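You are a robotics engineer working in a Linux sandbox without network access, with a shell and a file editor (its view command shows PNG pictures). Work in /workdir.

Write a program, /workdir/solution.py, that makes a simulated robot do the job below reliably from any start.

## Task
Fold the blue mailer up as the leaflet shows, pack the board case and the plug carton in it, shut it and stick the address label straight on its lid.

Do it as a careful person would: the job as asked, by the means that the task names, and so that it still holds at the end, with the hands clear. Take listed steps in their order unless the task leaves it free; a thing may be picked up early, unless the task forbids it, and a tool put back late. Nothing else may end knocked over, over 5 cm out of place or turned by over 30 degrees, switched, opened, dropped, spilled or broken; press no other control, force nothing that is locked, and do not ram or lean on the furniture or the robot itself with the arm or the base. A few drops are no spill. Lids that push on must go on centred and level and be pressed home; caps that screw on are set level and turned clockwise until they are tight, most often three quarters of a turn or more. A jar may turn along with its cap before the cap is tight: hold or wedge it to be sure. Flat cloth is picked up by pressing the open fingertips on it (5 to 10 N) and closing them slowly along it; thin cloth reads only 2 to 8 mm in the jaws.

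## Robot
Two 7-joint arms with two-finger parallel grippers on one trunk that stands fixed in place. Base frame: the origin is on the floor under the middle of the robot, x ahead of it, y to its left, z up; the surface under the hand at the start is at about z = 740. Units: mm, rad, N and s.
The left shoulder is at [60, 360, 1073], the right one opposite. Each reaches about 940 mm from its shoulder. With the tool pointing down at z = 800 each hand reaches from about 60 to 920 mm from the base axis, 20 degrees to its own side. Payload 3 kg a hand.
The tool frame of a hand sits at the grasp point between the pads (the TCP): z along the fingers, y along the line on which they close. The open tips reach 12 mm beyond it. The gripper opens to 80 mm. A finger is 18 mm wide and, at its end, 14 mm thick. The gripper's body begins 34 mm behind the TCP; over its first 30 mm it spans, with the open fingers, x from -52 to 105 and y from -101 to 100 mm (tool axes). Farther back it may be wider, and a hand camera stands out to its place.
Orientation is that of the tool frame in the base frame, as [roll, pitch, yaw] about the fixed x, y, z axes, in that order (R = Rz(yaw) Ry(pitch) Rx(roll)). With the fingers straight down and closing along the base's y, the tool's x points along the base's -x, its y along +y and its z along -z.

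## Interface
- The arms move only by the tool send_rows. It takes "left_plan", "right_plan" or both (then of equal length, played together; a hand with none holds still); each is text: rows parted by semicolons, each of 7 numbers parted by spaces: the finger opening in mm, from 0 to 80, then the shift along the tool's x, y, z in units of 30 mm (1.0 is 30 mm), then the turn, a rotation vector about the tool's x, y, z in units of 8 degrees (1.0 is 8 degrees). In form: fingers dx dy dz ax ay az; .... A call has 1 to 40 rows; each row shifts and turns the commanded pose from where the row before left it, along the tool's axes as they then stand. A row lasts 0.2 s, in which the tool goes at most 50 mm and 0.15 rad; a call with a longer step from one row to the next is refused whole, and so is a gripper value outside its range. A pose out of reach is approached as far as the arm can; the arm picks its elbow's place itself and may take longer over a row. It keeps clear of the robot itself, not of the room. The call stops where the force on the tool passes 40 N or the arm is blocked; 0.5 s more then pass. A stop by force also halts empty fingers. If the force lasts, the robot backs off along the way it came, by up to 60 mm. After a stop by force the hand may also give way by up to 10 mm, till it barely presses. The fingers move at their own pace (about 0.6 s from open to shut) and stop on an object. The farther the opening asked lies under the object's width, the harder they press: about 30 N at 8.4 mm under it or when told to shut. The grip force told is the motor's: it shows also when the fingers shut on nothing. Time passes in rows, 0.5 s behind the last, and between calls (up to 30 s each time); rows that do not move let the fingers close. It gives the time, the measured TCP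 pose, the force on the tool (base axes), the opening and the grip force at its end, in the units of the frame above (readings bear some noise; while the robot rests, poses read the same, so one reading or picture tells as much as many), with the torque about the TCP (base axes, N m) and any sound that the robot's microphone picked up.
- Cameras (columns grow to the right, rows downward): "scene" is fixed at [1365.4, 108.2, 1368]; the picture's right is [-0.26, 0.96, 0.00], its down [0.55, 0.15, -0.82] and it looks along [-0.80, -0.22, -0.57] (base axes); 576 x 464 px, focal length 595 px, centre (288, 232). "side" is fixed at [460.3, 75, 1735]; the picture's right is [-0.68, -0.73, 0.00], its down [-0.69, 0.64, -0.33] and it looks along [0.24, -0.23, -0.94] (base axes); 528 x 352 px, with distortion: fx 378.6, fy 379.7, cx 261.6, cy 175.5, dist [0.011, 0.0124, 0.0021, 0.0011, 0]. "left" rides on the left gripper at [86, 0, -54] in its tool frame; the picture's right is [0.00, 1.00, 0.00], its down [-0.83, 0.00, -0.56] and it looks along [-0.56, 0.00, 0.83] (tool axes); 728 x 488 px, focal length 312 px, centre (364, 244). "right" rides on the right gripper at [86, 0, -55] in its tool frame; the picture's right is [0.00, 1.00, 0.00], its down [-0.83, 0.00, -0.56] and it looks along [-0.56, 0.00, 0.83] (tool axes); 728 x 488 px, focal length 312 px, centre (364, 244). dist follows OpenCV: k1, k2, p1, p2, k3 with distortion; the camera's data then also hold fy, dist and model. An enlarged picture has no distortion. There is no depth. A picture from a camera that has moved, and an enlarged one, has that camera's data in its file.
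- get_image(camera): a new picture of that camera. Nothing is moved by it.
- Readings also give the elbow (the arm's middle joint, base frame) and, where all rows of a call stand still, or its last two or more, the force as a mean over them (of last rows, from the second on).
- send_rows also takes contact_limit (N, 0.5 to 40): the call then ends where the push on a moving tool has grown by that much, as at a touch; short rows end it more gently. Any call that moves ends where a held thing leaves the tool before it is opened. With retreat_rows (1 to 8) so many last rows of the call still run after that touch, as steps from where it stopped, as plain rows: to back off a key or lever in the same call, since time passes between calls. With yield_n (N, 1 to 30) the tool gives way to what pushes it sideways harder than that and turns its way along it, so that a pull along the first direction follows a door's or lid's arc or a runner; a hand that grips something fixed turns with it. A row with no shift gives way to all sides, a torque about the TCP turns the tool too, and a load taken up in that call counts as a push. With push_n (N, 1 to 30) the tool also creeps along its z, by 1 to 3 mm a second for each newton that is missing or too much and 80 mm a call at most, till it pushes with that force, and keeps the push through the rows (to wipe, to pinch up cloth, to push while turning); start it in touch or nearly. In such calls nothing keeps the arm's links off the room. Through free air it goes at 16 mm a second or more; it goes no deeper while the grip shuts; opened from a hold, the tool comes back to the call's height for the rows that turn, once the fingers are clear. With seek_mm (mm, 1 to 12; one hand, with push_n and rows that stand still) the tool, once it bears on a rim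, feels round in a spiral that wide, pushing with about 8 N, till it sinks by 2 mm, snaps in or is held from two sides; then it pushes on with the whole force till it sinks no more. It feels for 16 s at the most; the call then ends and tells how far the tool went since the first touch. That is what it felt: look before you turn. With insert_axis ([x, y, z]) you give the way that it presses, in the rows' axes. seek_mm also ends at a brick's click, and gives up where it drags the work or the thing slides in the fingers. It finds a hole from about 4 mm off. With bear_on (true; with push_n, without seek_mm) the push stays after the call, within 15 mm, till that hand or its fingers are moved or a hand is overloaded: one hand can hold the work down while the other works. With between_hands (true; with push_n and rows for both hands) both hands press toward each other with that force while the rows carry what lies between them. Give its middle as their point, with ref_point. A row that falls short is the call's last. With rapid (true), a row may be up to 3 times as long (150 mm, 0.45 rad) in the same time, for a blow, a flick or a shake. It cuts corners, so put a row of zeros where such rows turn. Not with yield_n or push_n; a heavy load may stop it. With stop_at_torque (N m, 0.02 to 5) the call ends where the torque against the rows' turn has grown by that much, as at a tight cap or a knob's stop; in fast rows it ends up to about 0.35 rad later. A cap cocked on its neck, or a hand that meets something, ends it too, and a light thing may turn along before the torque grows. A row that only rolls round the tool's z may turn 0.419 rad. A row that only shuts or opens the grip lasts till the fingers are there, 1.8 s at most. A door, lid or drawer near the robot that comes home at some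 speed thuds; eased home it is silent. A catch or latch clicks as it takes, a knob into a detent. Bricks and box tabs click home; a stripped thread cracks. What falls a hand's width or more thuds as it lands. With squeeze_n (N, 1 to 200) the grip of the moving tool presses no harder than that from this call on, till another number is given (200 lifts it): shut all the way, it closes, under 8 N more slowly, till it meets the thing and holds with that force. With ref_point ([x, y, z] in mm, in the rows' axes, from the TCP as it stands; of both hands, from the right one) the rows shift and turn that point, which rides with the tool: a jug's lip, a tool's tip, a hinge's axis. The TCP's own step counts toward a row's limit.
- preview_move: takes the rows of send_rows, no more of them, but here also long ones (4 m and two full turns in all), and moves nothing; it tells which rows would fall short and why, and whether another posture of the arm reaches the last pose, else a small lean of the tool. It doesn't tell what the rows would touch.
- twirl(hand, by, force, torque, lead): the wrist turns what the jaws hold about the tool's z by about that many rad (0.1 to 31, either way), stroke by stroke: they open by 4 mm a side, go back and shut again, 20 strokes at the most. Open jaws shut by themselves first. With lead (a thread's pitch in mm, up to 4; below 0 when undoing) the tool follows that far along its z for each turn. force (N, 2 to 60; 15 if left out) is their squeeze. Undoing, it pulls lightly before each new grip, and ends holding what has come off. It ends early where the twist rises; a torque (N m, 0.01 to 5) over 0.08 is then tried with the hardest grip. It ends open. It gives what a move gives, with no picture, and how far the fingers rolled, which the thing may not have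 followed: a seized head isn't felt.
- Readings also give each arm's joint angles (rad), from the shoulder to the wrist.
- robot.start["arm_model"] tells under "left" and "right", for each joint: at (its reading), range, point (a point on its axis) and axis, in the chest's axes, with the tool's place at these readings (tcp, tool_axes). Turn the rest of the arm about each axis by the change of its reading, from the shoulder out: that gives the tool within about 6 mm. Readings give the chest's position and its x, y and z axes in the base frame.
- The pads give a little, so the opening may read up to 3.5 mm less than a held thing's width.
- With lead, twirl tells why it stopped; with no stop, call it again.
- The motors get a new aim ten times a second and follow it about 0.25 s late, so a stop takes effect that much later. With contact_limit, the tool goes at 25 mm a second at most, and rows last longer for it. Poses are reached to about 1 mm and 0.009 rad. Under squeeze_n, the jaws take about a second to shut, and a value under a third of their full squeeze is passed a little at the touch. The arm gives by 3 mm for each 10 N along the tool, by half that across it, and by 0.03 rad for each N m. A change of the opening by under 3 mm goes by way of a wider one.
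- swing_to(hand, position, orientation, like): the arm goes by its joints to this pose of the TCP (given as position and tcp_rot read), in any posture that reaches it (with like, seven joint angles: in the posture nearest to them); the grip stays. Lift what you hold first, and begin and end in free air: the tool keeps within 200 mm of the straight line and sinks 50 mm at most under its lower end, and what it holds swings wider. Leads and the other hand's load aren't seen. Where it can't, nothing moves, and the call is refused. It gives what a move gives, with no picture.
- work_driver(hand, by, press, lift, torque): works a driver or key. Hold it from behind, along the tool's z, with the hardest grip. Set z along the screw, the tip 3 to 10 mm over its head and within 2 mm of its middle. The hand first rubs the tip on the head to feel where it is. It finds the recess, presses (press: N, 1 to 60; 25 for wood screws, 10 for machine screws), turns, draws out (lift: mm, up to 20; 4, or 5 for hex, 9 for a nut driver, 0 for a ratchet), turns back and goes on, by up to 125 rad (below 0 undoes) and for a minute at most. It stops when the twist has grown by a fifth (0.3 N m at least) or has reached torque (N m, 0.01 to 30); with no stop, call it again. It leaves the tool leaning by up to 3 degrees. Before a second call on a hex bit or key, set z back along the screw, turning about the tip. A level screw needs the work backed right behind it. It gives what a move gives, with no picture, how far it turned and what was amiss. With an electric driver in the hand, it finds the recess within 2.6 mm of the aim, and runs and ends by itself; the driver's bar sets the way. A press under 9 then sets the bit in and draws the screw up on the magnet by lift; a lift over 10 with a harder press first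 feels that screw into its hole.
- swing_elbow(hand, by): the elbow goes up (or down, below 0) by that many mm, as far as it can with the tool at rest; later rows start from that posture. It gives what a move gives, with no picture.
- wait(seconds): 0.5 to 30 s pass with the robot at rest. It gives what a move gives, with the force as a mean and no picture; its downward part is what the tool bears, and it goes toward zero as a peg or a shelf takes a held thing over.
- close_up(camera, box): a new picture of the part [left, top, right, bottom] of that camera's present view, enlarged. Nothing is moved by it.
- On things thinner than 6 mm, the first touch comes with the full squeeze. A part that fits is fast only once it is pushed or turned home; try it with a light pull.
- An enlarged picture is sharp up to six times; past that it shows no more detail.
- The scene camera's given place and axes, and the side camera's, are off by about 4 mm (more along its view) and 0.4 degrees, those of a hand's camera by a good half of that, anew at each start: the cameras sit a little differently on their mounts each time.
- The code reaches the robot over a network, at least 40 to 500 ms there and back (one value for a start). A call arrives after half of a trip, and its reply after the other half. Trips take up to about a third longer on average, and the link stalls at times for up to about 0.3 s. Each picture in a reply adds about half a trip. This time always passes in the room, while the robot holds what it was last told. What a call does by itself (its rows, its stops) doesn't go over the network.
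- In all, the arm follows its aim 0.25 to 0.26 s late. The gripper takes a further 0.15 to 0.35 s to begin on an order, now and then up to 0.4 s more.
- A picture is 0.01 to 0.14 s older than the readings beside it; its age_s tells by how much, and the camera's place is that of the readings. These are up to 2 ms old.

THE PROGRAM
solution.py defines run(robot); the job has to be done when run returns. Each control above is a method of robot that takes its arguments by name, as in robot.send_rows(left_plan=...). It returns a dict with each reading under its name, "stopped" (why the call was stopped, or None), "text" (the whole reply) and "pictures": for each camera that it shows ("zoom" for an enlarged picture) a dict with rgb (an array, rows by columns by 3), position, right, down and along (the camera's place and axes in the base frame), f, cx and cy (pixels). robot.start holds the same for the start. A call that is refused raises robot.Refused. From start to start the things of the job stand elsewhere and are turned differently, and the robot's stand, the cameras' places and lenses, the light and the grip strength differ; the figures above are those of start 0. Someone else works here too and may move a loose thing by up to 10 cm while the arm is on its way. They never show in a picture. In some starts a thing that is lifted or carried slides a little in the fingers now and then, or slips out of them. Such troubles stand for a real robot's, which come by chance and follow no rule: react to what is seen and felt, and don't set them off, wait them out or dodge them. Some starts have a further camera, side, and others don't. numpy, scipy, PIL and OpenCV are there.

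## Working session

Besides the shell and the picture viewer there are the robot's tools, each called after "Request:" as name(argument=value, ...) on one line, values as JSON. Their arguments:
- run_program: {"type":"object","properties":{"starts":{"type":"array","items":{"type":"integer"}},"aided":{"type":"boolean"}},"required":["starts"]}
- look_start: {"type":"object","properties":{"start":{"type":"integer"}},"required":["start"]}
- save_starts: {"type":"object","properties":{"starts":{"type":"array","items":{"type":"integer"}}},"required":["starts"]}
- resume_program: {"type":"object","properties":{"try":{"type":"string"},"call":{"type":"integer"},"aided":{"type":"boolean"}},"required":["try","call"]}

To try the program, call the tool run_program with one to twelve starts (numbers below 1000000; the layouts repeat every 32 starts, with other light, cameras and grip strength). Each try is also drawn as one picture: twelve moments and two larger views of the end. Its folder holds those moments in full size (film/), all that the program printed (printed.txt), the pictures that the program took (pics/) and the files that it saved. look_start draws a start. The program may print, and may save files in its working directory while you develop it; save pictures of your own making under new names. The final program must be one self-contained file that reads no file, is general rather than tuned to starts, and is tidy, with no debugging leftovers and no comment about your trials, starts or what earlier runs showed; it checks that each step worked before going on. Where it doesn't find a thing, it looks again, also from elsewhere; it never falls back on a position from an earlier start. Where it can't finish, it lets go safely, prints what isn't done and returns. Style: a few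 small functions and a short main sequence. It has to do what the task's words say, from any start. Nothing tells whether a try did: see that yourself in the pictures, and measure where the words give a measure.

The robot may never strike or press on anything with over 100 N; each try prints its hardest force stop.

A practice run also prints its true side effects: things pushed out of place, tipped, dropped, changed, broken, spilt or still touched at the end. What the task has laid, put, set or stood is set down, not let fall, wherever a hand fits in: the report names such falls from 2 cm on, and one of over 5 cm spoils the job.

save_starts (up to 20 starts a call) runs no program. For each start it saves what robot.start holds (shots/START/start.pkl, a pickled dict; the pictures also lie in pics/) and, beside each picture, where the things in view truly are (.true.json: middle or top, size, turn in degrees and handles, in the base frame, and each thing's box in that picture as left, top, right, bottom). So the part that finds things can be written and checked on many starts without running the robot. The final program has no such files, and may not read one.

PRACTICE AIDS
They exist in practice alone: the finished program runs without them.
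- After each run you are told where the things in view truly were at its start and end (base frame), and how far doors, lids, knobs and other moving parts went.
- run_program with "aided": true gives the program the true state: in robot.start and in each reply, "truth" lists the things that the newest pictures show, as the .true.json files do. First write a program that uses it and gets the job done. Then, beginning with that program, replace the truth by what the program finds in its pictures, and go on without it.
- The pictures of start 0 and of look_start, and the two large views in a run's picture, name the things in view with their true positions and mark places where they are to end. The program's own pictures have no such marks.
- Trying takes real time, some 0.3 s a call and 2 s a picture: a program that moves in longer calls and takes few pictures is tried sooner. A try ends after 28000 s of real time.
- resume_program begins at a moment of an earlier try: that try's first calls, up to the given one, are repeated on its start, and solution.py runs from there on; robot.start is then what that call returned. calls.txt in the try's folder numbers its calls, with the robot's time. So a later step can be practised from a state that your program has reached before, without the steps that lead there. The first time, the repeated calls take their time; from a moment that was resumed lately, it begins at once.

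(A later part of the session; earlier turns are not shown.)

Request:
run_program(starts=[148,154,145,152,110,114,123,117,126,105], aided=true)

```text
start 148: the program ran to its end; ended at 1183 s after 536 calls; force stops 0; side effects: none; picture: runs/068_start148/film.png
truly, at the start (base frame, mm): blue mailer middle [628.0, -55.0, 741.0], turned 164.0 degrees; board case middle [831.0, -194.0, 748.0], turned -179.0 degrees; blue mailer inside top [627.0, -59.0, 743.0], turned 164.0 degrees; plug carton middle [820.0, 49.0, 748.0], turned 156.0 degrees; address label middle [389.0, -162.0, 815.0], turned 158.0 degrees; leaflet middle [658.0, -434.0, 873.0], turned -180.0 degrees; blue mailer tuck flap middle [558.0, -296.0, 741.0], turned to -0.0 degrees (shut 90.0, open 0.0); blue mailer lid middle [581.0, -219.0, 741.0], turned to -0.0 degrees (shut 90.0, open 0.0); blue mailer left lid wing middle [680.0, -248.0, 741.0], turned to 0.0 degrees (shut 90.0, open 0.0); blue mailer right lid wing middle [481.0, -191.0, 741.0], turned to 0.0 degrees (shut 90.0, open 0.0); label feeder middle [373.0, -200.0, 777.0], turned 158.0 degrees; blue mailer back wall middle [604.0, -138.0, 741.0], turned to -0.0 degrees (shut 90.0, open 0.0); blue mailer right front ear middle [541.0, 58.0, 741.0], turned to -0.0 degrees (shut 90.0, open 0.0); blue mailer front wall middle [652.0, 27.0, 741.0], turned to 0.0 degrees (shut 90.0, open 0.0); blue mailer left back ear middle [715.0, -168.0, 741.0], turned to 0.0 degrees (shut 90.0, open 0.0); blue mailer right back ear middle [494.0, -105.0, 741.0], turned to 0.0 degrees (shut 90.0, open 0.0)
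truly, at the end (base frame, mm): blue mailer middle [586.0, -1.0, 741.0], turned -90.0 degrees; board case middle [589.0, -35.0, 751.0], turned -180.0 degrees; blue mailer inside top [590.0, -1.0, 743.0], turned -90.0 degrees; plug carton middle [589.0, 35.0, 751.0], turned 180.0 degrees; address label middle [589.0, -24.0, 800.0], turned -90.0 degrees; blue mailer left wall top middle [586.0, 89.0, 801.0], turned to 89.5 degrees (shut 90.0, open 0.0); blue mailer left outer wall middle [586.0, 93.0, 771.0], turned to 89.5 degrees (shut 90.0, open 0.0); blue mailer left lid wing middle [588.0, 79.0, 777.0], turned to 95.6 degrees (shut 90.0, open 0.0); blue mailer left front ear middle [554.0, 89.0, 770.0], turned to 89.5 degrees (shut 90.0, open 0.0); blue mailer left inner wall middle [586.0, 85.0, 772.0], turned to 89.8 degrees (shut 90.0, open 0.0); blue mailer left back ear middle [618.0, 89.0, 770.0], turned to 89.5 degrees (shut 90.0, open 0.0); blue mailer right wall top middle [586.0, -91.0, 801.0], turned to 88.4 degrees (shut 90.0, open 0.0); blue mailer right outer wall middle [586.0, -95.0, 771.0], turned to 89.5 degrees (shut 90.0, open 0.0); blue mailer right back ear middle [618.0, -91.0, 770.0], turned to 89.5 degrees (shut 90.0, open 0.0); blue mailer right inner wall middle [586.0, -87.0, 772.0], turned to 90.9 degrees (shut 90.0, open 0.0); blue mailer right lid wing middle [588.0, -81.0, 777.0], turned to 94.3 degrees (shut 90.0, open 0.0)
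truly, parts that move: blue mailer tuck flap turns from 90 (shut) to 0 (open) degrees: -0 at the start, -0 to 123.9 on the way, 87 at the end; blue mailer lid turns from 90 (shut) to 0 (open) degrees: -0 at the start, -5.6 to 92.5 on the way, 92.5 at the end; blue mailer left lid wing turns from 90 (shut) to 0 (open) degrees: 0 at the start, 0 to 172 on the way, 95.6 at the end; blue mailer right lid wing turns from 90 (shut) to 0 (open) degrees: 0 at the start, -1.7 to 172 on the way, 94.3 at the end; blue mailer back wall turns from 90 (shut) to 0 (open) degrees: -0 at the start, -0 to 160.6 on the way, 89.9 at the end; blue mailer right front ear turns from 90 (shut) to 0 (open) degrees: -0 at the start, -23.3 to 166.3 on the way, 89.5 at the end; blue mailer front wall turns from 90 (shut) to 0 (open) degrees: 0 at the start, 0 to 144.7 on the way, 89.9 at the end; blue mailer left back ear turns from 90 (shut) to 0 (open) degrees: 0 at the start, -73 to 148.4 on the way, 89.5 at the end
Trouble in packing the plug carton: the plug carton has slipped out of the fingers
The mailer is packed, shut and labelled.

start 154: the program ran to its end; ended at 1194 s after 519 calls; force stops 0; side effects: none; picture: runs/068_start154/film.png
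truly, at the start (base frame, mm): blue mailer middle [540.0, -54.0, 741.0], turned -170.0 degrees; board case middle [828.0, -178.0, 748.0], turned -173.0 degrees; blue mailer inside top [540.0, -58.0, 743.0], turned -170.0 degrees; plug carton middle [820.0, 62.0, 748.0], turned -157.0 degrees; address label middle [356.0, -197.0, 815.0], turned -175.0 degrees; label feeder middle [360.0, -238.0, 777.0], turned -175.0 degrees; blue mailer right lid wing middle [466.0, -240.0, 741.0], turned to 0.0 degrees (shut 90.0, open 0.0); blue mailer right back ear middle [440.0, -156.0, 741.0], turned to 0.0 degrees (shut 90.0, open 0.0); blue mailer lid middle [568.0, -222.0, 741.0], turned to -0.0 degrees (shut 90.0, open 0.0); blue mailer back wall middle [554.0, -139.0, 741.0], turned to -0.0 degrees (shut 90.0, open 0.0); blue mailer tuck flap middle [581.0, -302.0, 741.0], turned to -0.0 degrees (shut 90.0, open 0.0); leaflet middle [645.0, -433.0, 873.0], turned 180.0 degrees; blue mailer left front ear middle [639.0, 49.0, 741.0], turned to -0.0 degrees (shut 90.0, open 0.0); blue mailer right outer wall middle [418.0, -74.0, 741.0], turned to -0.0 degrees (shut 90.0, open 0.0); blue mailer right wall top middle [386.0, -80.0, 741.0], turned to 0.0 degrees (shut 90.0, open 0.0); blue mailer front wall middle [525.0, 31.0, 741.0], turned to 0.0 degrees (shut 90.0, open 0.0)
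truly, at the end (base frame, mm): blue mailer middle [559.0, 1.0, 741.0], turned -87.0 degrees; board case middle [562.0, -34.0, 751.0], turned -176.0 degrees; blue mailer inside top [563.0, 1.0, 743.0], turned -87.0 degrees; plug carton middle [556.0, 37.0, 751.0], turned -176.0 degrees; address label middle [564.0, -22.0, 800.0], turned -87.0 degrees; blue mailer left wall top middle [554.0, 91.0, 801.0], turned to 88.7 degrees (shut 90.0, open 0.0); blue mailer left outer wall middle [554.0, 94.0, 771.0], turned to 89.5 degrees (shut 90.0, open 0.0); blue mailer left lid wing middle [558.0, 81.0, 777.0], turned to 94.3 degrees (shut 90.0, open 0.0); blue mailer left inner wall middle [554.0, 87.0, 772.0], turned to 90.6 degrees (shut 90.0, open 0.0); blue mailer left back ear middle [587.0, 92.0, 770.0], turned to 89.5 degrees (shut 90.0, open 0.0); blue mailer right wall top middle [564.0, -89.0, 801.0], turned to 85.1 degrees (shut 90.0, open 0.0); blue mailer right outer wall middle [564.0, -93.0, 771.0], turned to 89.5 degrees (shut 90.0, open 0.0); blue mailer right back ear middle [596.0, -88.0, 770.0], turned to 89.5 degrees (shut 90.0, open 0.0); blue mailer right inner wall middle [563.0, -86.0, 772.0], turned to 94.2 degrees (shut 90.0, open 0.0); blue mailer right lid wing middle [567.0, -79.0, 777.0], turned to 94.4 degrees (shut 90.0, open 0.0); blue mailer right front ear middle [533.0, -91.0, 769.0], turned to 89.5 degrees (shut 90.0, open 0.0)
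truly, parts that move: blue mailer right lid wing turns from 90 (shut) to 0 (open) degrees: 0 at the start, -1.7 to 172 on the way, 94.4 at the end; blue mailer right back ear turns from 90 (shut) to 0 (open) degrees: 0 at the start, -74.1 to 152.2 on the way, 89.5 at the end; blue mailer lid turns from 90 (shut) to 0 (open) degrees: -0 at the start, -6 to 98.2 on the way, 94.3 at the end; blue mailer back wall turns from 90 (shut) to 0 (open) degrees: -0 at the start, -0 to 160.9 on the way, 88.1 at the end; blue mailer tuck flap turns from 90 (shut) to 0 (open) degrees: -0 at the start, -0 to 114.7 on the way, 84.9 at the end; blue mailer left front ear turns from 90 (shut) to 0 (open) degrees: -0 at the start, -25.5 to 157.4 on the way, 90.3 at the end; blue mailer right outer wall turns from 90 (shut) to 0 (open) degrees: -0 at the start, -0 to 90.5 on the way, 89.5 at the end; blue mailer right wall top turns from 90 (shut) to 0 (open) degrees: 0 at the start, -0.4 to 99.3 on the way, 85.1 at the end
The mailer is packed, shut and labelled.

start 145: the program ran to its end; ended at 1075 s after 497 calls; force stops 0; side effects: none; picture: runs/068_start145/film.png
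truly, at the start (base frame, mm): blue mailer middle [594.0, -97.0, 741.0], turned 173.0 degrees; board case middle [840.0, -249.0, 748.0], turned -167.0 degrees; blue mailer inside top [593.0, -101.0, 743.0], turned 173.0 degrees; plug carton middle [802.0, 9.0, 748.0], turned 141.0 degrees; address label middle [349.0, -205.0, 815.0], turned -176.0 degrees; leaflet middle [628.0, -480.0, 873.0], turned -179.0 degrees; blue mailer tuck flap middle [563.0, -347.0, 741.0], turned to -0.0 degrees (shut 90.0, open 0.0); blue mailer lid middle [573.0, -267.0, 741.0], turned to -0.0 degrees (shut 90.0, open 0.0); blue mailer right lid wing middle [470.0, -255.0, 741.0], turned to 0.0 degrees (shut 90.0, open 0.0); label feeder middle [352.0, -246.0, 777.0], turned -176.0 degrees; blue mailer left lid wing middle [676.0, -280.0, 741.0], turned to 0.0 degrees (shut 90.0, open 0.0); blue mailer right front ear middle [490.0, 1.0, 741.0], turned to -0.0 degrees (shut 90.0, open 0.0); blue mailer back wall middle [583.0, -183.0, 741.0], turned to -0.0 degrees (shut 90.0, open 0.0); blue mailer right back ear middle [470.0, -167.0, 741.0], turned to 0.0 degrees (shut 90.0, open 0.0); blue mailer front wall middle [604.0, -12.0, 741.0], turned to 0.0 degrees (shut 90.0, open 0.0); blue mailer left back ear middle [697.0, -196.0, 741.0], turned to 0.0 degrees (shut 90.0, open 0.0)
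truly, at the end (base frame, mm): blue mailer middle [555.0, -45.0, 741.0], turned -89.0 degrees; board case middle [558.0, -80.0, 751.0], turned -179.0 degrees; blue mailer inside top [559.0, -45.0, 743.0], turned -89.0 degrees; plug carton middle [558.0, -9.0, 751.0], turned -179.0 degrees; address label middle [560.0, -67.0, 800.0], turned -88.0 degrees; blue mailer left wall top middle [553.0, 45.0, 801.0], turned to 87.6 degrees (shut 90.0, open 0.0); blue mailer left outer wall middle [553.0, 48.0, 771.0], turned to 89.5 degrees (shut 90.0, open 0.0); blue mailer left front ear middle [522.0, 44.0, 769.0], turned to 89.5 degrees (shut 90.0, open 0.0); blue mailer left inner wall middle [553.0, 41.0, 772.0], turned to 91.7 degrees (shut 90.0, open 0.0); blue mailer left lid wing middle [557.0, 35.0, 777.0], turned to 95.7 degrees (shut 90.0, open 0.0); blue mailer left back ear middle [585.0, 45.0, 771.0], turned to 89.5 degrees (shut 90.0, open 0.0); blue mailer right wall top middle [557.0, -136.0, 801.0], turned to 88.8 degrees (shut 90.0, open 0.0); blue mailer right outer wall middle [557.0, -139.0, 771.0], turned to 89.5 degrees (shut 90.0, open 0.0); blue mailer right back ear middle [589.0, -135.0, 771.0], turned to 89.5 degrees (shut 90.0, open 0.0); blue mailer right inner wall middle [557.0, -132.0, 772.0], turned to 90.5 degrees (shut 90.0, open 0.0); blue mailer right lid wing middle [560.0, -126.0, 777.0], turned to 94.0 degrees (shut 90.0, open 0.0)
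truly, parts that move: blue mailer tuck flap turns from 90 (shut) to 0 (open) degrees: -0 at the start, -0 to 115.3 on the way, 84.8 at the end; blue mailer lid turns from 90 (shut) to 0 (open) degrees: -0 at the start, -5.5 to 96.4 on the way, 94.5 at the end; blue mailer right lid wing turns from 90 (shut) to 0 (open) degrees: 0 at the start, -1.8 to 172 on the way, 94 at the end; blue mailer left lid wing turns from 90 (shut) to 0 (open) degrees: 0 at the start, 0 to 172 on the way, 95.7 at the end; blue mailer right front ear turns from 90 (shut) to 0 (open) degrees: -0 at the start, -24 to 165.1 on the way, 89.5 at the end; blue mailer back wall turns from 90 (shut) to 0 (open) degrees: -0 at the start, -0 to 161.1 on the way, 87.9 at the end; blue mailer right back ear turns from 90 (shut) to 0 (open) degrees: 0 at the start, -74.4 to 149.8 on the way, 89.5 at the end; blue mailer front wall turns from 90 (shut) to 0 (open) degrees: 0 at the start, 0 to 144.9 on the way, 90.9 at the end
The mailer is packed, shut and labelled.

start 152: the program ran to its end; ended at 971 s after 500 calls; force stops 0; side effects: none; picture: runs/068_start152/film.png
truly, at the start (base frame, mm): blue mailer middle [588.0, -95.0, 741.0], turned -164.0 degrees; board case middle [852.0, -256.0, 748.0], turned -63.0 degrees; blue mailer inside top [589.0, -99.0, 743.0], turned -164.0 degrees; plug carton middle [838.0, -125.0, 748.0], turned 54.0 degrees; address label middle [408.0, -242.0, 815.0], turned -164.0 degrees; label feeder middle [419.0, -281.0, 777.0], turned -164.0 degrees; blue mailer right front ear middle [455.0, -46.0, 741.0], turned to -0.0 degrees (shut 90.0, open 0.0); blue mailer right lid wing middle [536.0, -289.0, 741.0], turned to 0.0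 degrees (shut 90.0, open 0.0); blue mailer right back ear middle [501.0, -208.0, 741.0], turned to 0.0 degrees (shut 90.0, open 0.0); blue mailer front wall middle [565.0, -13.0, 741.0], turned to 0.0 degrees (shut 90.0, open 0.0); blue mailer right inner wall middle [407.0, -147.0, 741.0], turned to 0.0 degrees (shut 90.0, open 0.0); blue mailer right wall top middle [438.0, -138.0, 741.0], turned to 0.0 degrees (shut 90.0, open 0.0); blue mailer right outer wall middle [470.0, -129.0, 741.0], turned to -0.0 degrees (shut 90.0, open 0.0); leaflet middle [643.0, -482.0, 873.0], turned 179.0 degrees; blue mailer lid middle [635.0, -259.0, 741.0], turned to -0.0 degrees (shut 90.0, open 0.0); blue mailer back wall middle [612.0, -178.0, 741.0], turned to -0.0 degrees (shut 90.0, open 0.0)
truly, at the end (base frame, mm): blue mailer middle [607.0, -47.0, 741.0], turned -90.0 degrees; board case middle [611.0, -82.0, 751.0], turned 1.0 degrees; blue mailer inside top [611.0, -47.0, 743.0], turned -90.0 degrees; plug carton middle [608.0, -11.0, 751.0], turned 0.0 degrees; address label middle [608.0, -67.0, 800.0], turned -90.0 degrees; blue mailer left wall top middle [607.0, 44.0, 801.0], turned to 87.9 degrees (shut 90.0, open 0.0); blue mailer left outer wall middle [607.0, 47.0, 771.0], turned to 89.5 degrees (shut 90.0, open 0.0); blue mailer left front ear middle [575.0, 44.0, 770.0], turned to 89.5 degrees (shut 90.0, open 0.0); blue mailer left lid wing middle [608.0, 34.0, 777.0], turned to 93.4 degrees (shut 90.0, open 0.0); blue mailer left inner wall middle [607.0, 40.0, 772.0], turned to 91.4 degrees (shut 90.0, open 0.0); blue mailer left back ear middle [638.0, 43.0, 769.0], turned to 89.5 degrees (shut 90.0, open 0.0); blue mailer right wall top middle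 [607.0, -137.0, 801.0], turned to 88.8 degrees (shut 90.0, open 0.0); blue mailer right outer wall middle [607.0, -140.0, 771.0], turned to 89.5 degrees (shut 90.0, open 0.0); blue mailer right back ear middle [638.0, -137.0, 769.0], turned to 89.5 degrees (shut 90.0, open 0.0); blue mailer right inner wall middle [607.0, -133.0, 772.0], turned to 90.5 degrees (shut 90.0, open 0.0); blue mailer right lid wing middle [608.0, -127.0, 777.0], turned to 93.2 degrees (shut 90.0, open 0.0)
truly, parts that move: blue mailer right front ear turns from 90 (shut) to 0 (open) degrees: -0 at the start, -24.2 to 162.4 on the way, 89.5 at the end; blue mailer right lid wing turns from 90 (shut) to 0 (open) degrees: 0 at the start, -2.3 to 172 on the way, 93.2 at the end; blue mailer right back ear turns from 90 (shut) to 0 (open) degrees: 0 at the start, -74 to 149.9 on the way, 89.5 at the end; blue mailer front wall turns from 90 (shut) to 0 (open) degrees: 0 at the start, -0.1 to 145 on the way, 89.2 at the end; blue mailer right inner wall turns from 90 (shut) to 0 (open) degrees: 0 at the start, -0.4 to 110.6 on the way, 90.5 at the end; blue mailer right wall top turns from 90 (shut) to 0 (open) degrees: 0 at the start, -0.6 to 98.5 on the way, 88.8 at the end; blue mailer right outer wall turns from 90 (shut) to 0 (open) degrees: -0 at the start, -0.2 to 90.5 on the way, 89.5 at the end; blue mailer lid turns from 90 (shut) to 0 (open) degrees: -0 at the start, -5.8 to 91.8 on the way, 91.8 at the end
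The mailer is packed, shut and labelled.

start 110: the program ran to its end; ended at 1125 s after 512 calls; force stops 1, the hardest at 44 N; side effects: none; picture: runs/068_start110/film.png
truly, at the start (base frame, mm): blue mailer middle [583.0, 178.0, 741.0], turned -141.0 degrees; board case middle [877.0, 153.0, 748.0], turned 104.0 degrees; blue mailer inside top [586.0, 175.0, 743.0], turned -141.0 degrees; plug carton middle [848.0, 286.0, 748.0], turned -32.0 degrees; address label middle [550.0, -103.0, 815.0], turned -145.0 degrees; label feeder middle [574.0, -136.0, 777.0], turned -145.0 degrees; blue mailer right back ear middle [548.0, 40.0, 741.0], turned to 0.0 degrees (shut 90.0, open 0.0); blue mailer right inner wall middle [438.0, 59.0, 741.0], turned to 0.0 degrees (shut 90.0, open 0.0); blue mailer right wall top middle [463.0, 79.0, 741.0], turned to 0.0 degrees (shut 90.0, open 0.0); blue mailer right lid wing middle [612.0, -20.0, 741.0], turned to 0.0 degrees (shut 90.0, open 0.0); blue mailer front wall middle [529.0, 244.0, 741.0], turned to 0.0 degrees (shut 90.0, open 0.0); blue mailer right outer wall middle [488.0, 100.0, 741.0], turned to -0.0 degrees (shut 90.0, open 0.0); blue mailer right front ear middle [441.0, 170.0, 741.0], turned to -0.0 degrees (shut 90.0, open 0.0); blue mailer left front ear middle [618.0, 316.0, 741.0], turned to -0.0 degrees (shut 90.0, open 0.0); blue mailer back wall middle [638.0, 111.0, 741.0], turned to -0.0 degrees (shut 90.0, open 0.0); blue mailer lid middle [691.0, 46.0, 741.0], turned to -0.0 degrees (shut 90.0, open 0.0)
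truly, at the end (base frame, mm): blue mailer middle [653.0, 170.0, 741.0], turned -79.0 degrees; board case middle [664.0, 136.0, 751.0], turned -167.0 degrees; blue mailer inside top [657.0, 171.0, 743.0], turned -79.0 degrees; plug carton middle [648.0, 207.0, 751.0], turned 11.0 degrees; address label middle [660.0, 151.0, 800.0], turned -78.0 degrees; blue mailer left wall top middle [635.0, 259.0, 801.0], turned to 86.5 degrees (shut 90.0, open 0.0); blue mailer left outer wall middle [634.0, 262.0, 771.0], turned to 89.5 degrees (shut 90.0, open 0.0); blue mailer left front ear middle [604.0, 252.0, 770.0], turned to 89.5 degrees (shut 90.0, open 0.0); blue mailer left lid wing middle [638.0, 249.0, 777.0], turned to 94.3 degrees (shut 90.0, open 0.0); blue mailer left inner wall middle [636.0, 255.0, 772.0], turned to 92.8 degrees (shut 90.0, open 0.0); blue mailer left back ear middle [666.0, 265.0, 769.0], turned to 89.5 degrees (shut 90.0, open 0.0); blue mailer right wall top middle [671.0, 82.0, 801.0], turned to 89.6 degrees (shut 90.0, open 0.0); blue mailer right outer wall middle [671.0, 78.0, 771.0], turned to 89.5 degrees (shut 90.0, open 0.0); leaflet middle [903.0, -62.0, 873.0], turned -135.0 degrees; blue mailer right back ear middle [701.0, 88.0, 769.0], turned to 89.5 degrees (shut 90.0, open 0.0); blue mailer right inner wall middle [670.0, 85.0, 772.0], turned to 89.7 degrees (shut 90.0, open 0.0)
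truly, parts that move: blue mailer right back ear turns from 90 (shut) to 0 (open) degrees: 0 at the start, -50.3 to 154.4 on the way, 89.5 at the end; blue mailer right inner wall turns from 90 (shut) to 0 (open) degrees: 0 at the start, 0 to 103 on the way, 89.7 at the end; blue mailer right wall top turns from 90 (shut) to 0 (open) degrees: 0 at the start, 0 to 99.1 on the way, 89.6 at the end; blue mailer right lid wing turns from 90 (shut) to 0 (open) degrees: 0 at the start, -0.5 to 172 on the way, 94.6 at the end; blue mailer front wall turns from 90 (shut) to 0 (open) degrees: 0 at the start, -0.1 to 145.3 on the way, 89.3 at the end; blue mailer right outer wall turns from 90 (shut) to 0 (open) degrees: -0 at the start, -0 to 90.4 on the way, 89.5 at the end; blue mailer right front ear turns from 90 (shut) to 0 (open) degrees: -0 at the start, -24.9 to 160.2 on the way, 89.5 at the end; blue mailer left front ear turns from 90 (shut) to 0 (open) degrees: -0 at the start, -24.9 to 149 on the way, 89.5 at the end
The mailer is packed, shut and labelled.

start 114: the program ran to its end; ended at 924 s after 491 calls; force stops 1, the hardest at 40 N; side effects: none; picture: runs/068_start114/film.png
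truly, at the start (base frame, mm): blue mailer middle [505.0, 377.0, 741.0], turned -130.0 degrees; board case middle [769.0, 508.0, 748.0], turned 48.0 degrees; blue mailer inside top [508.0, 375.0, 743.0], turned -130.0 degrees; plug carton middle [644.0, 632.0, 748.0], turned 134.0 degrees; address label middle [428.0, 140.0, 815.0], turned -137.0 degrees; label feeder middle [457.0, 110.0, 777.0], turned -137.0 degrees; blue mailer right lid wing middle [569.0, 187.0, 741.0], turned to 0.0 degrees (shut 90.0, open 0.0); blue mailer right back ear middle [495.0, 235.0, 741.0], turned to 0.0 degrees (shut 90.0, open 0.0); blue mailer front wall middle [439.0, 432.0, 741.0], turned to 0.0 degrees (shut 90.0, open 0.0); blue mailer left front ear middle [514.0, 519.0, 741.0], turned to -0.0 degrees (shut 90.0, open 0.0); blue mailer right inner wall middle [383.0, 233.0, 741.0], turned to 0.0 degrees (shut 90.0, open 0.0); blue mailer right wall top middle [404.0, 258.0, 741.0], turned to 0.0 degrees (shut 90.0, open 0.0); blue mailer right outer wall middle [425.0, 283.0, 741.0], turned to -0.0 degrees (shut 90.0, open 0.0); blue mailer right front ear middle [366.0, 344.0, 741.0], turned to -0.0 degrees (shut 90.0, open 0.0); blue mailer left outer wall middle [584.0, 471.0, 741.0], turned to -0.0 degrees (shut 90.0, open 0.0); blue mailer lid middle [635.0, 267.0, 741.0], turned to -0.0 degrees (shut 90.0, open 0.0)
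truly, at the end (base frame, mm): blue mailer middle [572.0, 379.0, 741.0], turned -79.0 degrees; board case middle [580.0, 349.0, 751.0], turned 11.0 degrees; blue mailer inside top [576.0, 380.0, 743.0], turned -79.0 degrees; plug carton middle [567.0, 415.0, 751.0], turned -169.0 degrees; address label middle [582.0, 360.0, 800.0], turned -80.0 degrees; blue mailer left wall top middle [555.0, 467.0, 801.0], turned to 85.5 degrees (shut 90.0, open 0.0); blue mailer left outer wall middle [555.0, 471.0, 771.0], turned to 89.5 degrees (shut 90.0, open 0.0); blue mailer left lid wing middle [560.0, 459.0, 777.0], turned to 92.0 degrees (shut 90.0, open 0.0); blue mailer left front ear middle [524.0, 461.0, 770.0], turned to 89.5 degrees (shut 90.0, open 0.0); blue mailer left inner wall middle [556.0, 464.0, 772.0], turned to 93.8 degrees (shut 90.0, open 0.0); blue mailer left back ear middle [587.0, 473.0, 770.0], turned to 89.5 degrees (shut 90.0, open 0.0); blue mailer right wall top middle [589.0, 290.0, 801.0], turned to 88.4 degrees (shut 90.0, open 0.0); blue mailer right outer wall middle [590.0, 287.0, 771.0], turned to 89.5 degrees (shut 90.0, open 0.0); blue mailer right back ear middle [621.0, 296.0, 770.0], turned to 89.5 degrees (shut 90.0, open 0.0); blue mailer right inner wall middle [589.0, 294.0, 772.0], turned to 90.9 degrees (shut 90.0, open 0.0); blue mailer right lid wing middle [590.0, 300.0, 777.0], turned to 93.7 degrees (shut 90.0, open 0.0)
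truly, parts that move: blue mailer right lid wing turns from 90 (shut) to 0 (open) degrees: 0 at the start, -0.2 to 172 on the way, 93.7 at the end; blue mailer right back ear turns from 90 (shut) to 0 (open) degrees: 0 at the start, -53.2 to 153.4 on the way, 89.5 at the end; blue mailer front wall turns from 90 (shut) to 0 (open) degrees: 0 at the start, 0 to 141.1 on the way, 89 at the end; blue mailer left front ear turns from 90 (shut) to 0 (open) degrees: -0 at the start, -13 to 146.5 on the way, 89.5 at the end; blue mailer right inner wall turns from 90 (shut) to 0 (open) degrees: 0 at the start, 0 to 111.1 on the way, 90.9 at the end; blue mailer right wall top turns from 90 (shut) to 0 (open) degrees: 0 at the start, 0 to 98.5 on the way, 88.4 at the end; blue mailer right outer wall turns from 90 (shut) to 0 (open) degrees: -0 at the start, -0 to 90.4 on the way, 89.5 at the end; blue mailer right front ear turns from 90 (shut) to 0 (open) degrees: -0 at the start, -13 to 158.1 on the way, 89.5 at the end
The mailer is packed, shut and labelled.

start 123: the program ran to its end; ended at 1214 s after 525 calls; force stops 0; side effects: none; picture: runs/068_start123/film.png
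truly, at the start (base frame, mm): blue mailer middle [508.0, 351.0, 741.0], turned -118.0 degrees; board case middle [835.0, 338.0, 748.0], turned -101.0 degrees; blue mailer inside top [511.0, 349.0, 743.0], turned -118.0 degrees; plug carton middle [660.0, 599.0, 748.0], turned -92.0 degrees; address label middle [490.0, 87.0, 815.0], turned -112.0 degrees; label feeder middle [528.0, 72.0, 777.0], turned -112.0 degrees; blue mailer left front ear middle [487.0, 492.0, 741.0], turned to -0.0 degrees (shut 90.0, open 0.0); blue mailer right inner wall middle [420.0, 185.0, 741.0], turned to 0.0 degrees (shut 90.0, open 0.0); blue mailer front wall middle [432.0, 391.0, 741.0], turned to 0.0 degrees (shut 90.0, open 0.0); blue mailer right wall top middle [435.0, 213.0, 741.0], turned to 0.0 degrees (shut 90.0, open 0.0); blue mailer left outer wall middle [565.0, 460.0, 741.0], turned to -0.0 degrees (shut 90.0, open 0.0); blue mailer left wall top middle [581.0, 489.0, 741.0], turned to 0.0 degrees (shut 90.0, open 0.0); blue mailer left inner wall middle [596.0, 517.0, 741.0], turned to 0.0 degrees (shut 90.0, open 0.0); blue mailer right outer wall middle [450.0, 242.0, 741.0], turned to -0.0 degrees (shut 90.0, open 0.0); blue mailer right back ear middle [529.0, 210.0, 741.0], turned to 0.0 degrees (shut 90.0, open 0.0); blue mailer right front ear middle [379.0, 289.0, 741.0], turned to -0.0 degrees (shut 90.0, open 0.0)
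truly, at the end (base frame, mm): blue mailer middle [612.0, 351.0, 741.0], turned -80.0 degrees; board case middle [621.0, 316.0, 751.0], turned -169.0 degrees; blue mailer inside top [616.0, 351.0, 743.0], turned -80.0 degrees; plug carton middle [609.0, 387.0, 751.0], turned -170.0 degrees; address label middle [616.0, 332.0, 800.0], turned -79.0 degrees; blue mailer left wall top middle [596.0, 440.0, 801.0], turned to 86.1 degrees (shut 90.0, open 0.0); blue mailer left outer wall middle [595.0, 443.0, 771.0], turned to 89.5 degrees (shut 90.0, open 0.0); blue mailer left front ear middle [564.0, 434.0, 770.0], turned to 89.5 degrees (shut 90.0, open 0.0); blue mailer left lid wing middle [599.0, 429.0, 777.0], turned to 96.3 degrees (shut 90.0, open 0.0); blue mailer left inner wall middle [597.0, 436.0, 772.0], turned to 93.2 degrees (shut 90.0, open 0.0); blue mailer left back ear middle [627.0, 445.0, 770.0], turned to 89.5 degrees (shut 90.0, open 0.0); blue mailer right wall top middle [628.0, 262.0, 801.0], turned to 88.3 degrees (shut 90.0, open 0.0); blue mailer right outer wall middle [629.0, 259.0, 771.0], turned to 89.5 degrees (shut 90.0, open 0.0); label feeder middle [528.0, 72.0, 777.0], turned -112.0 degrees; blue mailer right back ear middle [659.0, 268.0, 770.0], turned to 89.5 degrees (shut 90.0, open 0.0); blue mailer right inner wall middle [628.0, 266.0, 772.0], turned to 91.0 degrees (shut 90.0, open 0.0)
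truly, parts that move: blue mailer left front ear turns from 90 (shut) to 0 (open) degrees: -0 at the start, -13.8 to 148.7 on the way, 89.5 at the end; blue mailer right inner wall turns from 90 (shut) to 0 (open) degrees: 0 at the start, 0 to 110.6 on the way, 91 at the end; blue mailer front wall turns from 90 (shut) to 0 (open) degrees: 0 at the start, -0.2 to 141.5 on the way, 89.1 at the end; blue mailer right wall top turns from 90 (shut) to 0 (open) degrees: 0 at the start, 0 to 98.3 on the way, 88.3 at the end; blue mailer left outer wall turns from 90 (shut) to 0 (open) degrees: -0 at the start, -0.9 to 90.4 on the way, 89.5 at the end; blue mailer left wall top turns from 90 (shut) to 0 (open) degrees: 0 at the start, -0.3 to 98.8 on the way, 86.1 at the end; blue mailer left inner wall turns from 90 (shut) to 0 (open) degrees: 0 at the start, 0 to 109.6 on the way, 93.2 at the end; blue mailer right outer wall turns from 90 (shut) to 0 (open) degrees: -0 at the start, -0 to 90.5 on the way, 89.5 at the end
The mailer is packed, shut and labelled.

start 117: the program ran to its end; ended at 1123 s after 521 calls; force stops 0; side effects: none; picture: runs/068_start117/film.png
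truly, at the start (base frame, mm): blue mailer middle [644.0, 22.0, 741.0], turned -179.0 degrees; board case middle [871.0, -254.0, 748.0], turned -155.0 degrees; blue mailer inside top [644.0, 18.0, 743.0], turned -179.0 degrees; plug carton middle [886.0, -96.0, 748.0], turned 28.0 degrees; address label middle [410.0, -192.0, 815.0], turned -177.0 degrees; label feeder middle [412.0, -233.0, 777.0], turned -177.0 degrees; leaflet middle [695.0, -433.0, 873.0], turned 180.0 degrees; blue mailer front wall middle [642.0, 108.0, 741.0], turned to -0.0 degrees (shut 90.0, open 0.0); blue mailer left front ear middle [757.0, 109.0, 741.0], turned to -0.0 degrees (shut 90.0, open 0.0); blue mailer right lid wing middle [543.0, -151.0, 741.0], turned to 0.0 degrees (shut 90.0, open 0.0); blue mailer tuck flap middle [648.0, -229.0, 741.0], turned to -0.0 degrees (shut 90.0, open 0.0); blue mailer right front ear middle [527.0, 105.0, 741.0], turned to -0.0 degrees (shut 90.0, open 0.0); blue mailer left outer wall middle [767.0, 25.0, 741.0], turned to -0.0 degrees (shut 90.0, open 0.0); blue mailer lid middle [647.0, -148.0, 741.0], turned to -0.0 degrees (shut 90.0, open 0.0); blue mailer left wall top middle [800.0, 25.0, 741.0], turned to 0.0 degrees (shut 90.0, open 0.0); blue mailer right outer wall middle [521.0, 20.0, 741.0], turned to -0.0 degrees (shut 90.0, open 0.0)
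truly, at the end (base frame, mm): blue mailer middle [615.0, 24.0, 741.0], turned -89.0 degrees; board case middle [623.0, 41.0, 751.0], turned -179.0 degrees; blue mailer inside top [619.0, 24.0, 743.0], turned -89.0 degrees; plug carton middle [616.0, 88.0, 751.0], turned 1.0 degrees; address label middle [410.0, -192.0, 815.0], turned -177.0 degrees; blue mailer front wall middle [559.0, 23.0, 771.0], turned to 91.1 degrees (shut 90.0, open 0.0); blue mailer left wall top middle [614.0, 114.0, 801.0], turned to 90.2 degrees (shut 90.0, open 0.0); blue mailer left lid wing middle [648.0, 112.0, 856.0], turned to 75.0 degrees (shut 90.0, open 0.0); blue mailer lid middle [670.0, 25.0, 855.0], turned to -0.8 degrees (shut 90.0, open 0.0); blue mailer left front ear middle [583.0, 114.0, 769.0], turned to 89.5 degrees (shut 90.0, open 0.0); blue mailer left inner wall middle [614.0, 110.0, 771.0], turned to 89.1 degrees (shut 90.0, open 0.0); blue mailer left outer wall middle [614.0, 117.0, 771.0], turned to 89.5 degrees (shut 90.0, open 0.0); blue mailer tuck flap middle [669.0, 25.0, 936.0], turned to 0.3 degrees (shut 90.0, open 0.0); blue mailer left back ear middle [645.0, 114.0, 769.0], turned to 89.5 degrees (shut 90.0, open 0.0); blue mailer right wall top middle [616.0, -66.0, 801.0], turned to 88.9 degrees (shut 90.0, open 0.0); blue mailer back wall middle [671.0, 25.0, 771.0], turned to 91.2 degrees (shut 90.0, open 0.0)
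truly, parts that move: blue mailer front wall turns from 90 (shut) to 0 (open) degrees: -0 at the start, -0.5 to 144.9 on the way, 91.1 at the end; blue mailer left front ear turns from 90 (shut) to 0 (open) degrees: -0 at the start, -23.8 to 156.3 on the way, 89.5 at the end; blue mailer right lid wing turns from 90 (shut) to 0 (open) degrees: 0 at the start, -1.7 to 0.1 on the way, -0.9 at the end; blue mailer tuck flap turns from 90 (shut) to 0 (open) degrees: -0 at the start, -0 to 1 on the way, 0.3 at the end; blue mailer right front ear turns from 90 (shut) to 0 (open) degrees: -0 at the start, -23.8 to 166.1 on the way, 89.6 at the end; blue mailer left outer wall turns from 90 (shut) to 0 (open) degrees: -0 at the start, -0 to 90.4 on the way, 89.5 at the end; blue mailer lid turns from 90 (shut) to 0 (open) degrees: -0 at the start, -5.9 to 7.8 on the way, -0.8 at the end; blue mailer left wall top turns from 90 (shut) to 0 (open) degrees: 0 at the start, 0 to 99.2 on the way, 90.2 at the end
Trouble in turning the wings in: the mailer is not to be seen
Trouble in turning the wings in: the mailer is not to be seen
Trouble in turning the wings in: the mailer is not to be seen
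Trouble in turning the wings in: the mailer is not to be seen
Trouble in turning the wings in: the mailer is not to be seen
Not done: turning the wings in, shutting the lid, sticking the label on

start 126: the program ran to its end; ended at 282 s after 136 calls; force stops 14, the hardest at 52 N; side effects: none; picture: runs/068_start126/film.png
truly, at the start (base frame, mm): blue mailer middle [576.0, -62.0, 741.0], turned 71.0 degrees; board case middle [801.0, -239.0, 748.0], turned 57.0 degrees; blue mailer inside top [572.0, -61.0, 743.0], turned 71.0 degrees; plug carton middle [841.0, -60.0, 748.0], turned 152.0 degrees; address label middle [401.0, -194.0, 815.0], turned 163.0 degrees; leaflet middle [645.0, -433.0, 873.0], turned 180.0 degrees; blue mailer right inner wall middle [638.0, 115.0, 741.0], turned to -0.0 degrees (shut 90.0, open 0.0); blue mailer right wall top middle [627.0, 85.0, 741.0], turned to -0.0 degrees (shut 90.0, open 0.0); blue mailer right back ear middle [534.0, 74.0, 741.0], turned to 0.0 degrees (shut 90.0, open 0.0); blue mailer right outer wall middle [617.0, 54.0, 741.0], turned to -0.0 degrees (shut 90.0, open 0.0); blue mailer right lid wing middle [448.0, 92.0, 741.0], turned to 0.0 degrees (shut 90.0, open 0.0); blue mailer left inner wall middle [514.0, -240.0, 741.0], turned to 0.0 degrees (shut 90.0, open 0.0); blue mailer right front ear middle [694.0, 18.0, 741.0], turned to -0.0 degrees (shut 90.0, open 0.0); blue mailer left wall top middle [525.0, -210.0, 741.0], turned to 0.0 degrees (shut 90.0, open 0.0); label feeder middle [389.0, -234.0, 777.0], turned 163.0 degrees; blue mailer left front ear middle [618.0, -199.0, 741.0], turned to -0.0 degrees (shut 90.0, open 0.0)
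truly, at the end (base frame, mm): blue mailer middle [746.0, -139.0, 749.0], turned 65.0 degrees; board case middle [802.0, -239.0, 748.0], turned 58.0 degrees; blue mailer inside top [742.0, -137.0, 750.0], turned 65.0 degrees; plug carton middle [874.0, -81.0, 748.0], turned 155.0 degrees; address label middle [400.0, -194.0, 815.0], turned 163.0 degrees; blue mailer tuck flap middle [529.0, -39.0, 796.0], turned to 10.2 degrees (shut 90.0, open 0.0); blue mailer left front ear middle [751.0, -267.0, 785.0], turned to -11.8 degrees (shut 90.0, open 0.0); blue mailer left inner wall middle [668.0, -310.0, 749.0], turned to -0.1 degrees (shut 90.0, open 0.0); blue mailer left wall top middle [681.0, -280.0, 749.0], turned to -0.2 degrees (shut 90.0, open 0.0); leaflet middle [648.0, -454.0, 873.0], turned 180.0 degrees; blue mailer left outer wall middle [695.0, -251.0, 749.0], turned to 0.1 degrees (shut 90.0, open 0.0); blue mailer lid middle [595.0, -70.0, 762.0], turned to 21.7 degrees (shut 90.0, open 0.0); blue mailer left lid wing middle [551.0, -164.0, 762.0], turned to 0.0 degrees (shut 90.0, open 0.0); blue mailer right lid wing middle [637.0, 25.0, 762.0], turned to 0.1 degrees (shut 90.0, open 0.0); blue mailer front wall middle [794.0, -161.0, 786.0], turned to 88.0 degrees (shut 90.0, open 0.0); blue mailer left back ear middle [622.0, -208.0, 742.0], turned to 0.2 degrees (shut 90.0, open 0.0)
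truly, parts that move: blue mailer right inner wall turns from 90 (shut) to 0 (open) degrees: -0 at the start, -0 to -0 on the way, -0 at the end; blue mailer right wall top turns from 90 (shut) to 0 (open) degrees: -0 at the start, -0 to -0 on the way, -0 at the end; blue mailer right back ear turns from 90 (shut) to 0 (open) degrees: 0 at the start, 0 to 0.3 on the way, 0.3 at the end; blue mailer right outer wall turns from 90 (shut) to 0 (open) degrees: -0 at the start, -0 to 2.2 on the way, 0.2 at the end; blue mailer right lid wing turns from 90 (shut) to 0 (open) degrees: 0 at the start, 0 to 0.1 on the way, 0.1 at the end; blue mailer left inner wall turns from 90 (shut) to 0 (open) degrees: 0 at the start, -0.1 to 0.2 on the way, -0.1 at the end; blue mailer right front ear turns from 90 (shut) to 0 (open) degrees: -0 at the start, -27.9 to -0 on the way, -13.3 at the end; blue mailer left wall top turns from 90 (shut) to 0 (open) degrees: 0 at the start, -0.4 to 0.1 on the way, -0.2 at the end
Trouble in raising the back wall: the back wall has sprung back
Trouble in raising the back wall: an arm is held up: stopped in row 4 (right hand): the force on the tool passed its limit at 49 N (the readings are from after the stop); the commanded pose is now the measured one
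Trouble in raising the back wall: an arm is held up: stopped in row 4 (right hand): the force on the tool passed its limit at 51 N (the readings are from after the stop); the commanded pose is now the measured one
Trouble in raising the back wall: an arm is held up: stopped in row 5 (right hand): the force on the tool passed its limit at 50 N (the readings are from after the stop); the commanded pose is now the measured one
Trouble in raising the back wall: an arm is held up: stopped in row 4 (right hand): the force on the tool passed its limit at 50 N (the readings are from after the stop); the commanded pose is now the measured one
Not done: raising the back wall, turning the first ears in, rolling the first side wall, turning the other ears in, rolling the other side wall, turning the box round, packing the board case, packing the plug carton, turning the wings in, shutting the lid, sticking the label on

start 105: the program ran to its end; ended at 924 s after 478 calls; force stops 1, the hardest at 40 N; side effects: none; picture: runs/068_start105/film.png
truly, at the start (base frame, mm): blue mailer middle [618.0, -139.0, 741.0], turned 173.0 degrees; board case middle [827.0, -259.0, 748.0], turned 47.0 degrees; blue mailer inside top [617.0, -143.0, 743.0], turned 173.0 degrees; plug carton middle [856.0, -47.0, 748.0], turned -70.0 degrees; address label middle [351.0, -299.0, 815.0], turned 178.0 degrees; leaflet middle [645.0, -533.0, 873.0], turned 180.0 degrees; blue mailer tuck flap middle [588.0, -388.0, 741.0], turned to -0.0 degrees (shut 90.0, open 0.0); blue mailer lid middle [597.0, -308.0, 741.0], turned to -0.0 degrees (shut 90.0, open 0.0); blue mailer right lid wing middle [494.0, -296.0, 741.0], turned to 0.0 degrees (shut 90.0, open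 0.0); label feeder middle [350.0, -340.0, 777.0], turned 178.0 degrees; blue mailer back wall middle [607.0, -224.0, 741.0], turned to -0.0 degrees (shut 90.0, open 0.0); blue mailer left lid wing middle [700.0, -321.0, 741.0], turned to 0.0 degrees (shut 90.0, open 0.0); blue mailer right back ear middle [493.0, -209.0, 741.0], turned to 0.0 degrees (shut 90.0, open 0.0); blue mailer front wall middle [628.0, -54.0, 741.0], turned to 0.0 degrees (shut 90.0, open 0.0); blue mailer right front ear middle [514.0, -41.0, 741.0], turned to -0.0 degrees (shut 90.0, open 0.0); blue mailer left front ear middle [742.0, -68.0, 741.0], turned to -0.0 degrees (shut 90.0, open 0.0)
truly, at the end (base frame, mm): blue mailer middle [553.0, -95.0, 741.0], turned -89.0 degrees; board case middle [551.0, -129.0, 751.0], turned 1.0 degrees; plug carton middle [557.0, -59.0, 751.0], turned 1.0 degrees; address label middle [558.0, -119.0, 800.0], turned -90.0 degrees; blue mailer left wall top middle [552.0, -5.0, 801.0], turned to 90.1 degrees (shut 90.0, open 0.0); blue mailer left outer wall middle [552.0, -1.0, 771.0], turned to 89.5 degrees (shut 90.0, open 0.0); blue mailer left lid wing middle [555.0, -14.0, 777.0], turned to 92.9 degrees (shut 90.0, open 0.0); blue mailer left front ear middle [521.0, -5.0, 769.0], turned to 89.5 degrees (shut 90.0, open 0.0); blue mailer left inner wall middle [552.0, -9.0, 772.0], turned to 89.3 degrees (shut 90.0, open 0.0); blue mailer left back ear middle [584.0, -4.0, 770.0], turned to 89.5 degrees (shut 90.0, open 0.0); blue mailer right wall top middle [554.0, -185.0, 801.0], turned to 90.0 degrees (shut 90.0, open 0.0); blue mailer right outer wall middle [554.0, -188.0, 771.0], turned to 89.5 degrees (shut 90.0, open 0.0); blue mailer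 right back ear middle [586.0, -185.0, 770.0], turned to 89.5 degrees (shut 90.0, open 0.0); blue mailer right inner wall middle [554.0, -181.0, 772.0], turned to 89.4 degrees (shut 90.0, open 0.0); blue mailer right lid wing middle [556.0, -176.0, 777.0], turned to 92.7 degrees (shut 90.0, open 0.0); blue mailer lid middle [556.0, -95.0, 798.0], turned to 93.3 degrees (shut 90.0, open 0.0)
truly, parts that move: blue mailer tuck flap turns from 90 (shut) to 0 (open) degrees: -0 at the start, -0 to 111.9 on the way, 86.1 at the end; blue mailer lid turns from 90 (shut) to 0 (open) degrees: -0 at the start, -5.1 to 97.6 on the way, 93.3 at the end; blue mailer right lid wing turns from 90 (shut) to 0 (open) degrees: 0 at the start, -2.2 to 172 on the way, 92.7 at the end; blue mailer back wall turns from 90 (shut) to 0 (open) degrees: -0 at the start, -0 to 161.2 on the way, 89.1 at the end; blue mailer left lid wing turns from 90 (shut) to 0 (open) degrees: 0 at the start, 0 to 172 on the way, 92.9 at the end; blue mailer right back ear turns from 90 (shut) to 0 (open) degrees: 0 at the start, -74.9 to 150.4 on the way, 89.5 at the end; blue mailer front wall turns from 90 (shut) to 0 (open) degrees: 0 at the start, 0 to 145.1 on the way, 90.9 at the end; blue mailer right front ear turns from 90 (shut) to 0 (open) degrees: -0 at the start, -24.5 to 163.5 on the way, 89.5 at the end
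The mailer is packed, shut and labelled.
```

```bash
cd /workdir; cp -r dev dev_068; for d in runs/068_start*; do echo "${d#runs/}: $(grep ^END $d/log.txt | grep -oE ' (B|L|T|Tl|Tr|wl|wr)=[0-9]+' | tr -d '\n')"; done; ./sm 068 99 | cut -c1-130 | grep -vE 'left the tool|out of reach' | head -30; grep -c leant runs/068_start*/log.txt | grep -v ':0'
```

```text
068_start105:  B=89 L=93 T=86 Tl=90 Tr=90 wl=93 wr=93
068_start110:  B=91 L=92 T=88 Tl=86 Tr=90 wl=94 wr=95
068_start114:  B=89 L=93 T=86 Tl=86 Tr=88 wl=92 wr=94
068_start117:  B=91 Tl=90 Tr=89 wl=75
068_start123:  B=90 L=92 T=87 Tl=86 Tr=88 wl=96 wr=95
068_start126:  B=18 L=22 T=10
068_start145:  B=88 L=94 T=85 Tl=88 Tr=89 wl=96 wr=94
068_start148:  B=90 L=92 T=87 Tl=90 Tr=88 wl=96 wr=94
068_start152:  B=91 L=92 T=88 Tl=88 Tr=89 wl=93 wr=93
068_start154:  B=88 L=94 T=85 Tl=89 Tr=85 wl=94 wr=94

105: #449 rub_label limit at 40 N (the readings are from after the stop); the commanded pose is no
110: #163 fold_ears limit at 44 N (the readings are from after the stop); the commanded pose is no
114: #123 lock_side forearm leant on something, up to 10 N
114: #124 lock_side forearm leant on something, up to 7 N
114: #125 lock_side forearm leant on something, up to 7 N
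114: #130 lock_side forearm leant on something, up to 11 N
114: #463 rub_label limit at 40 N (the readings are from after the stop); the commanded pose is no
117: Trouble in turning the wings in: the mailer is not to be seen
117: Trouble in turning the wings in: the mailer is not to be seen
117: Trouble in turning the wings in: the mailer is not to be seen
117: Trouble in turning the wings in: the mailer is not to be seen
117: Trouble in turning the wings in: the mailer is not to be seen
117: Not done: turning the wings in, shutting the lid, sticking the label on
126: #36 raise_front limit at 40 N (the readings are from after the stop); the commanded pose is no
126: #59 raise_back limit at 40 N (the readings are from after the stop); the commanded pose is no
126: Trouble in raising the back wall: the back wall has sprung back
126: #88 raise_back limit at 47 N (the readings are from after the stop); the commanded pose is no
126: #90 raise_back limit at 40 N (the readings are from after the stop); the commanded pose is no
126: #91 raise_back limit at 49 N (the readings are from after the stop); the commanded pose is no
126: Trouble in raising the back wall: an arm is held up: stopped in row 4 (right hand): the force on the tool passed its limit at
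126: #100 raise_back limit at 47 N (the readings are from after the stop); the commanded pose is no
126: #102 raise_back limit at 44 N (the readings are from after the stop); the commanded pose is no
126: #104 raise_back limit at 51 N (the readings are from after the stop); the commanded pose is no
126: Trouble in raising the back wall: an arm is held up: stopped in row 4 (right hand): the force on the tool passed its limit at
126: #113 raise_back limit at 48 N (the readings are from after the stop); the commanded pose is no
126: #115 raise_back limit at 45 N (the readings are from after the stop); the commanded pose is no
126: #117 raise_back limit at 50 N (the readings are from after the stop); the commanded pose is no
126: Trouble in raising the back wall: an arm is held up: stopped in row 5 (right hand): the force on the tool passed its limit at
126: #126 raise_back limit at 52 N (the readings are from after the stop); the commanded pose is no
runs/068_start114/log.txt:4
```

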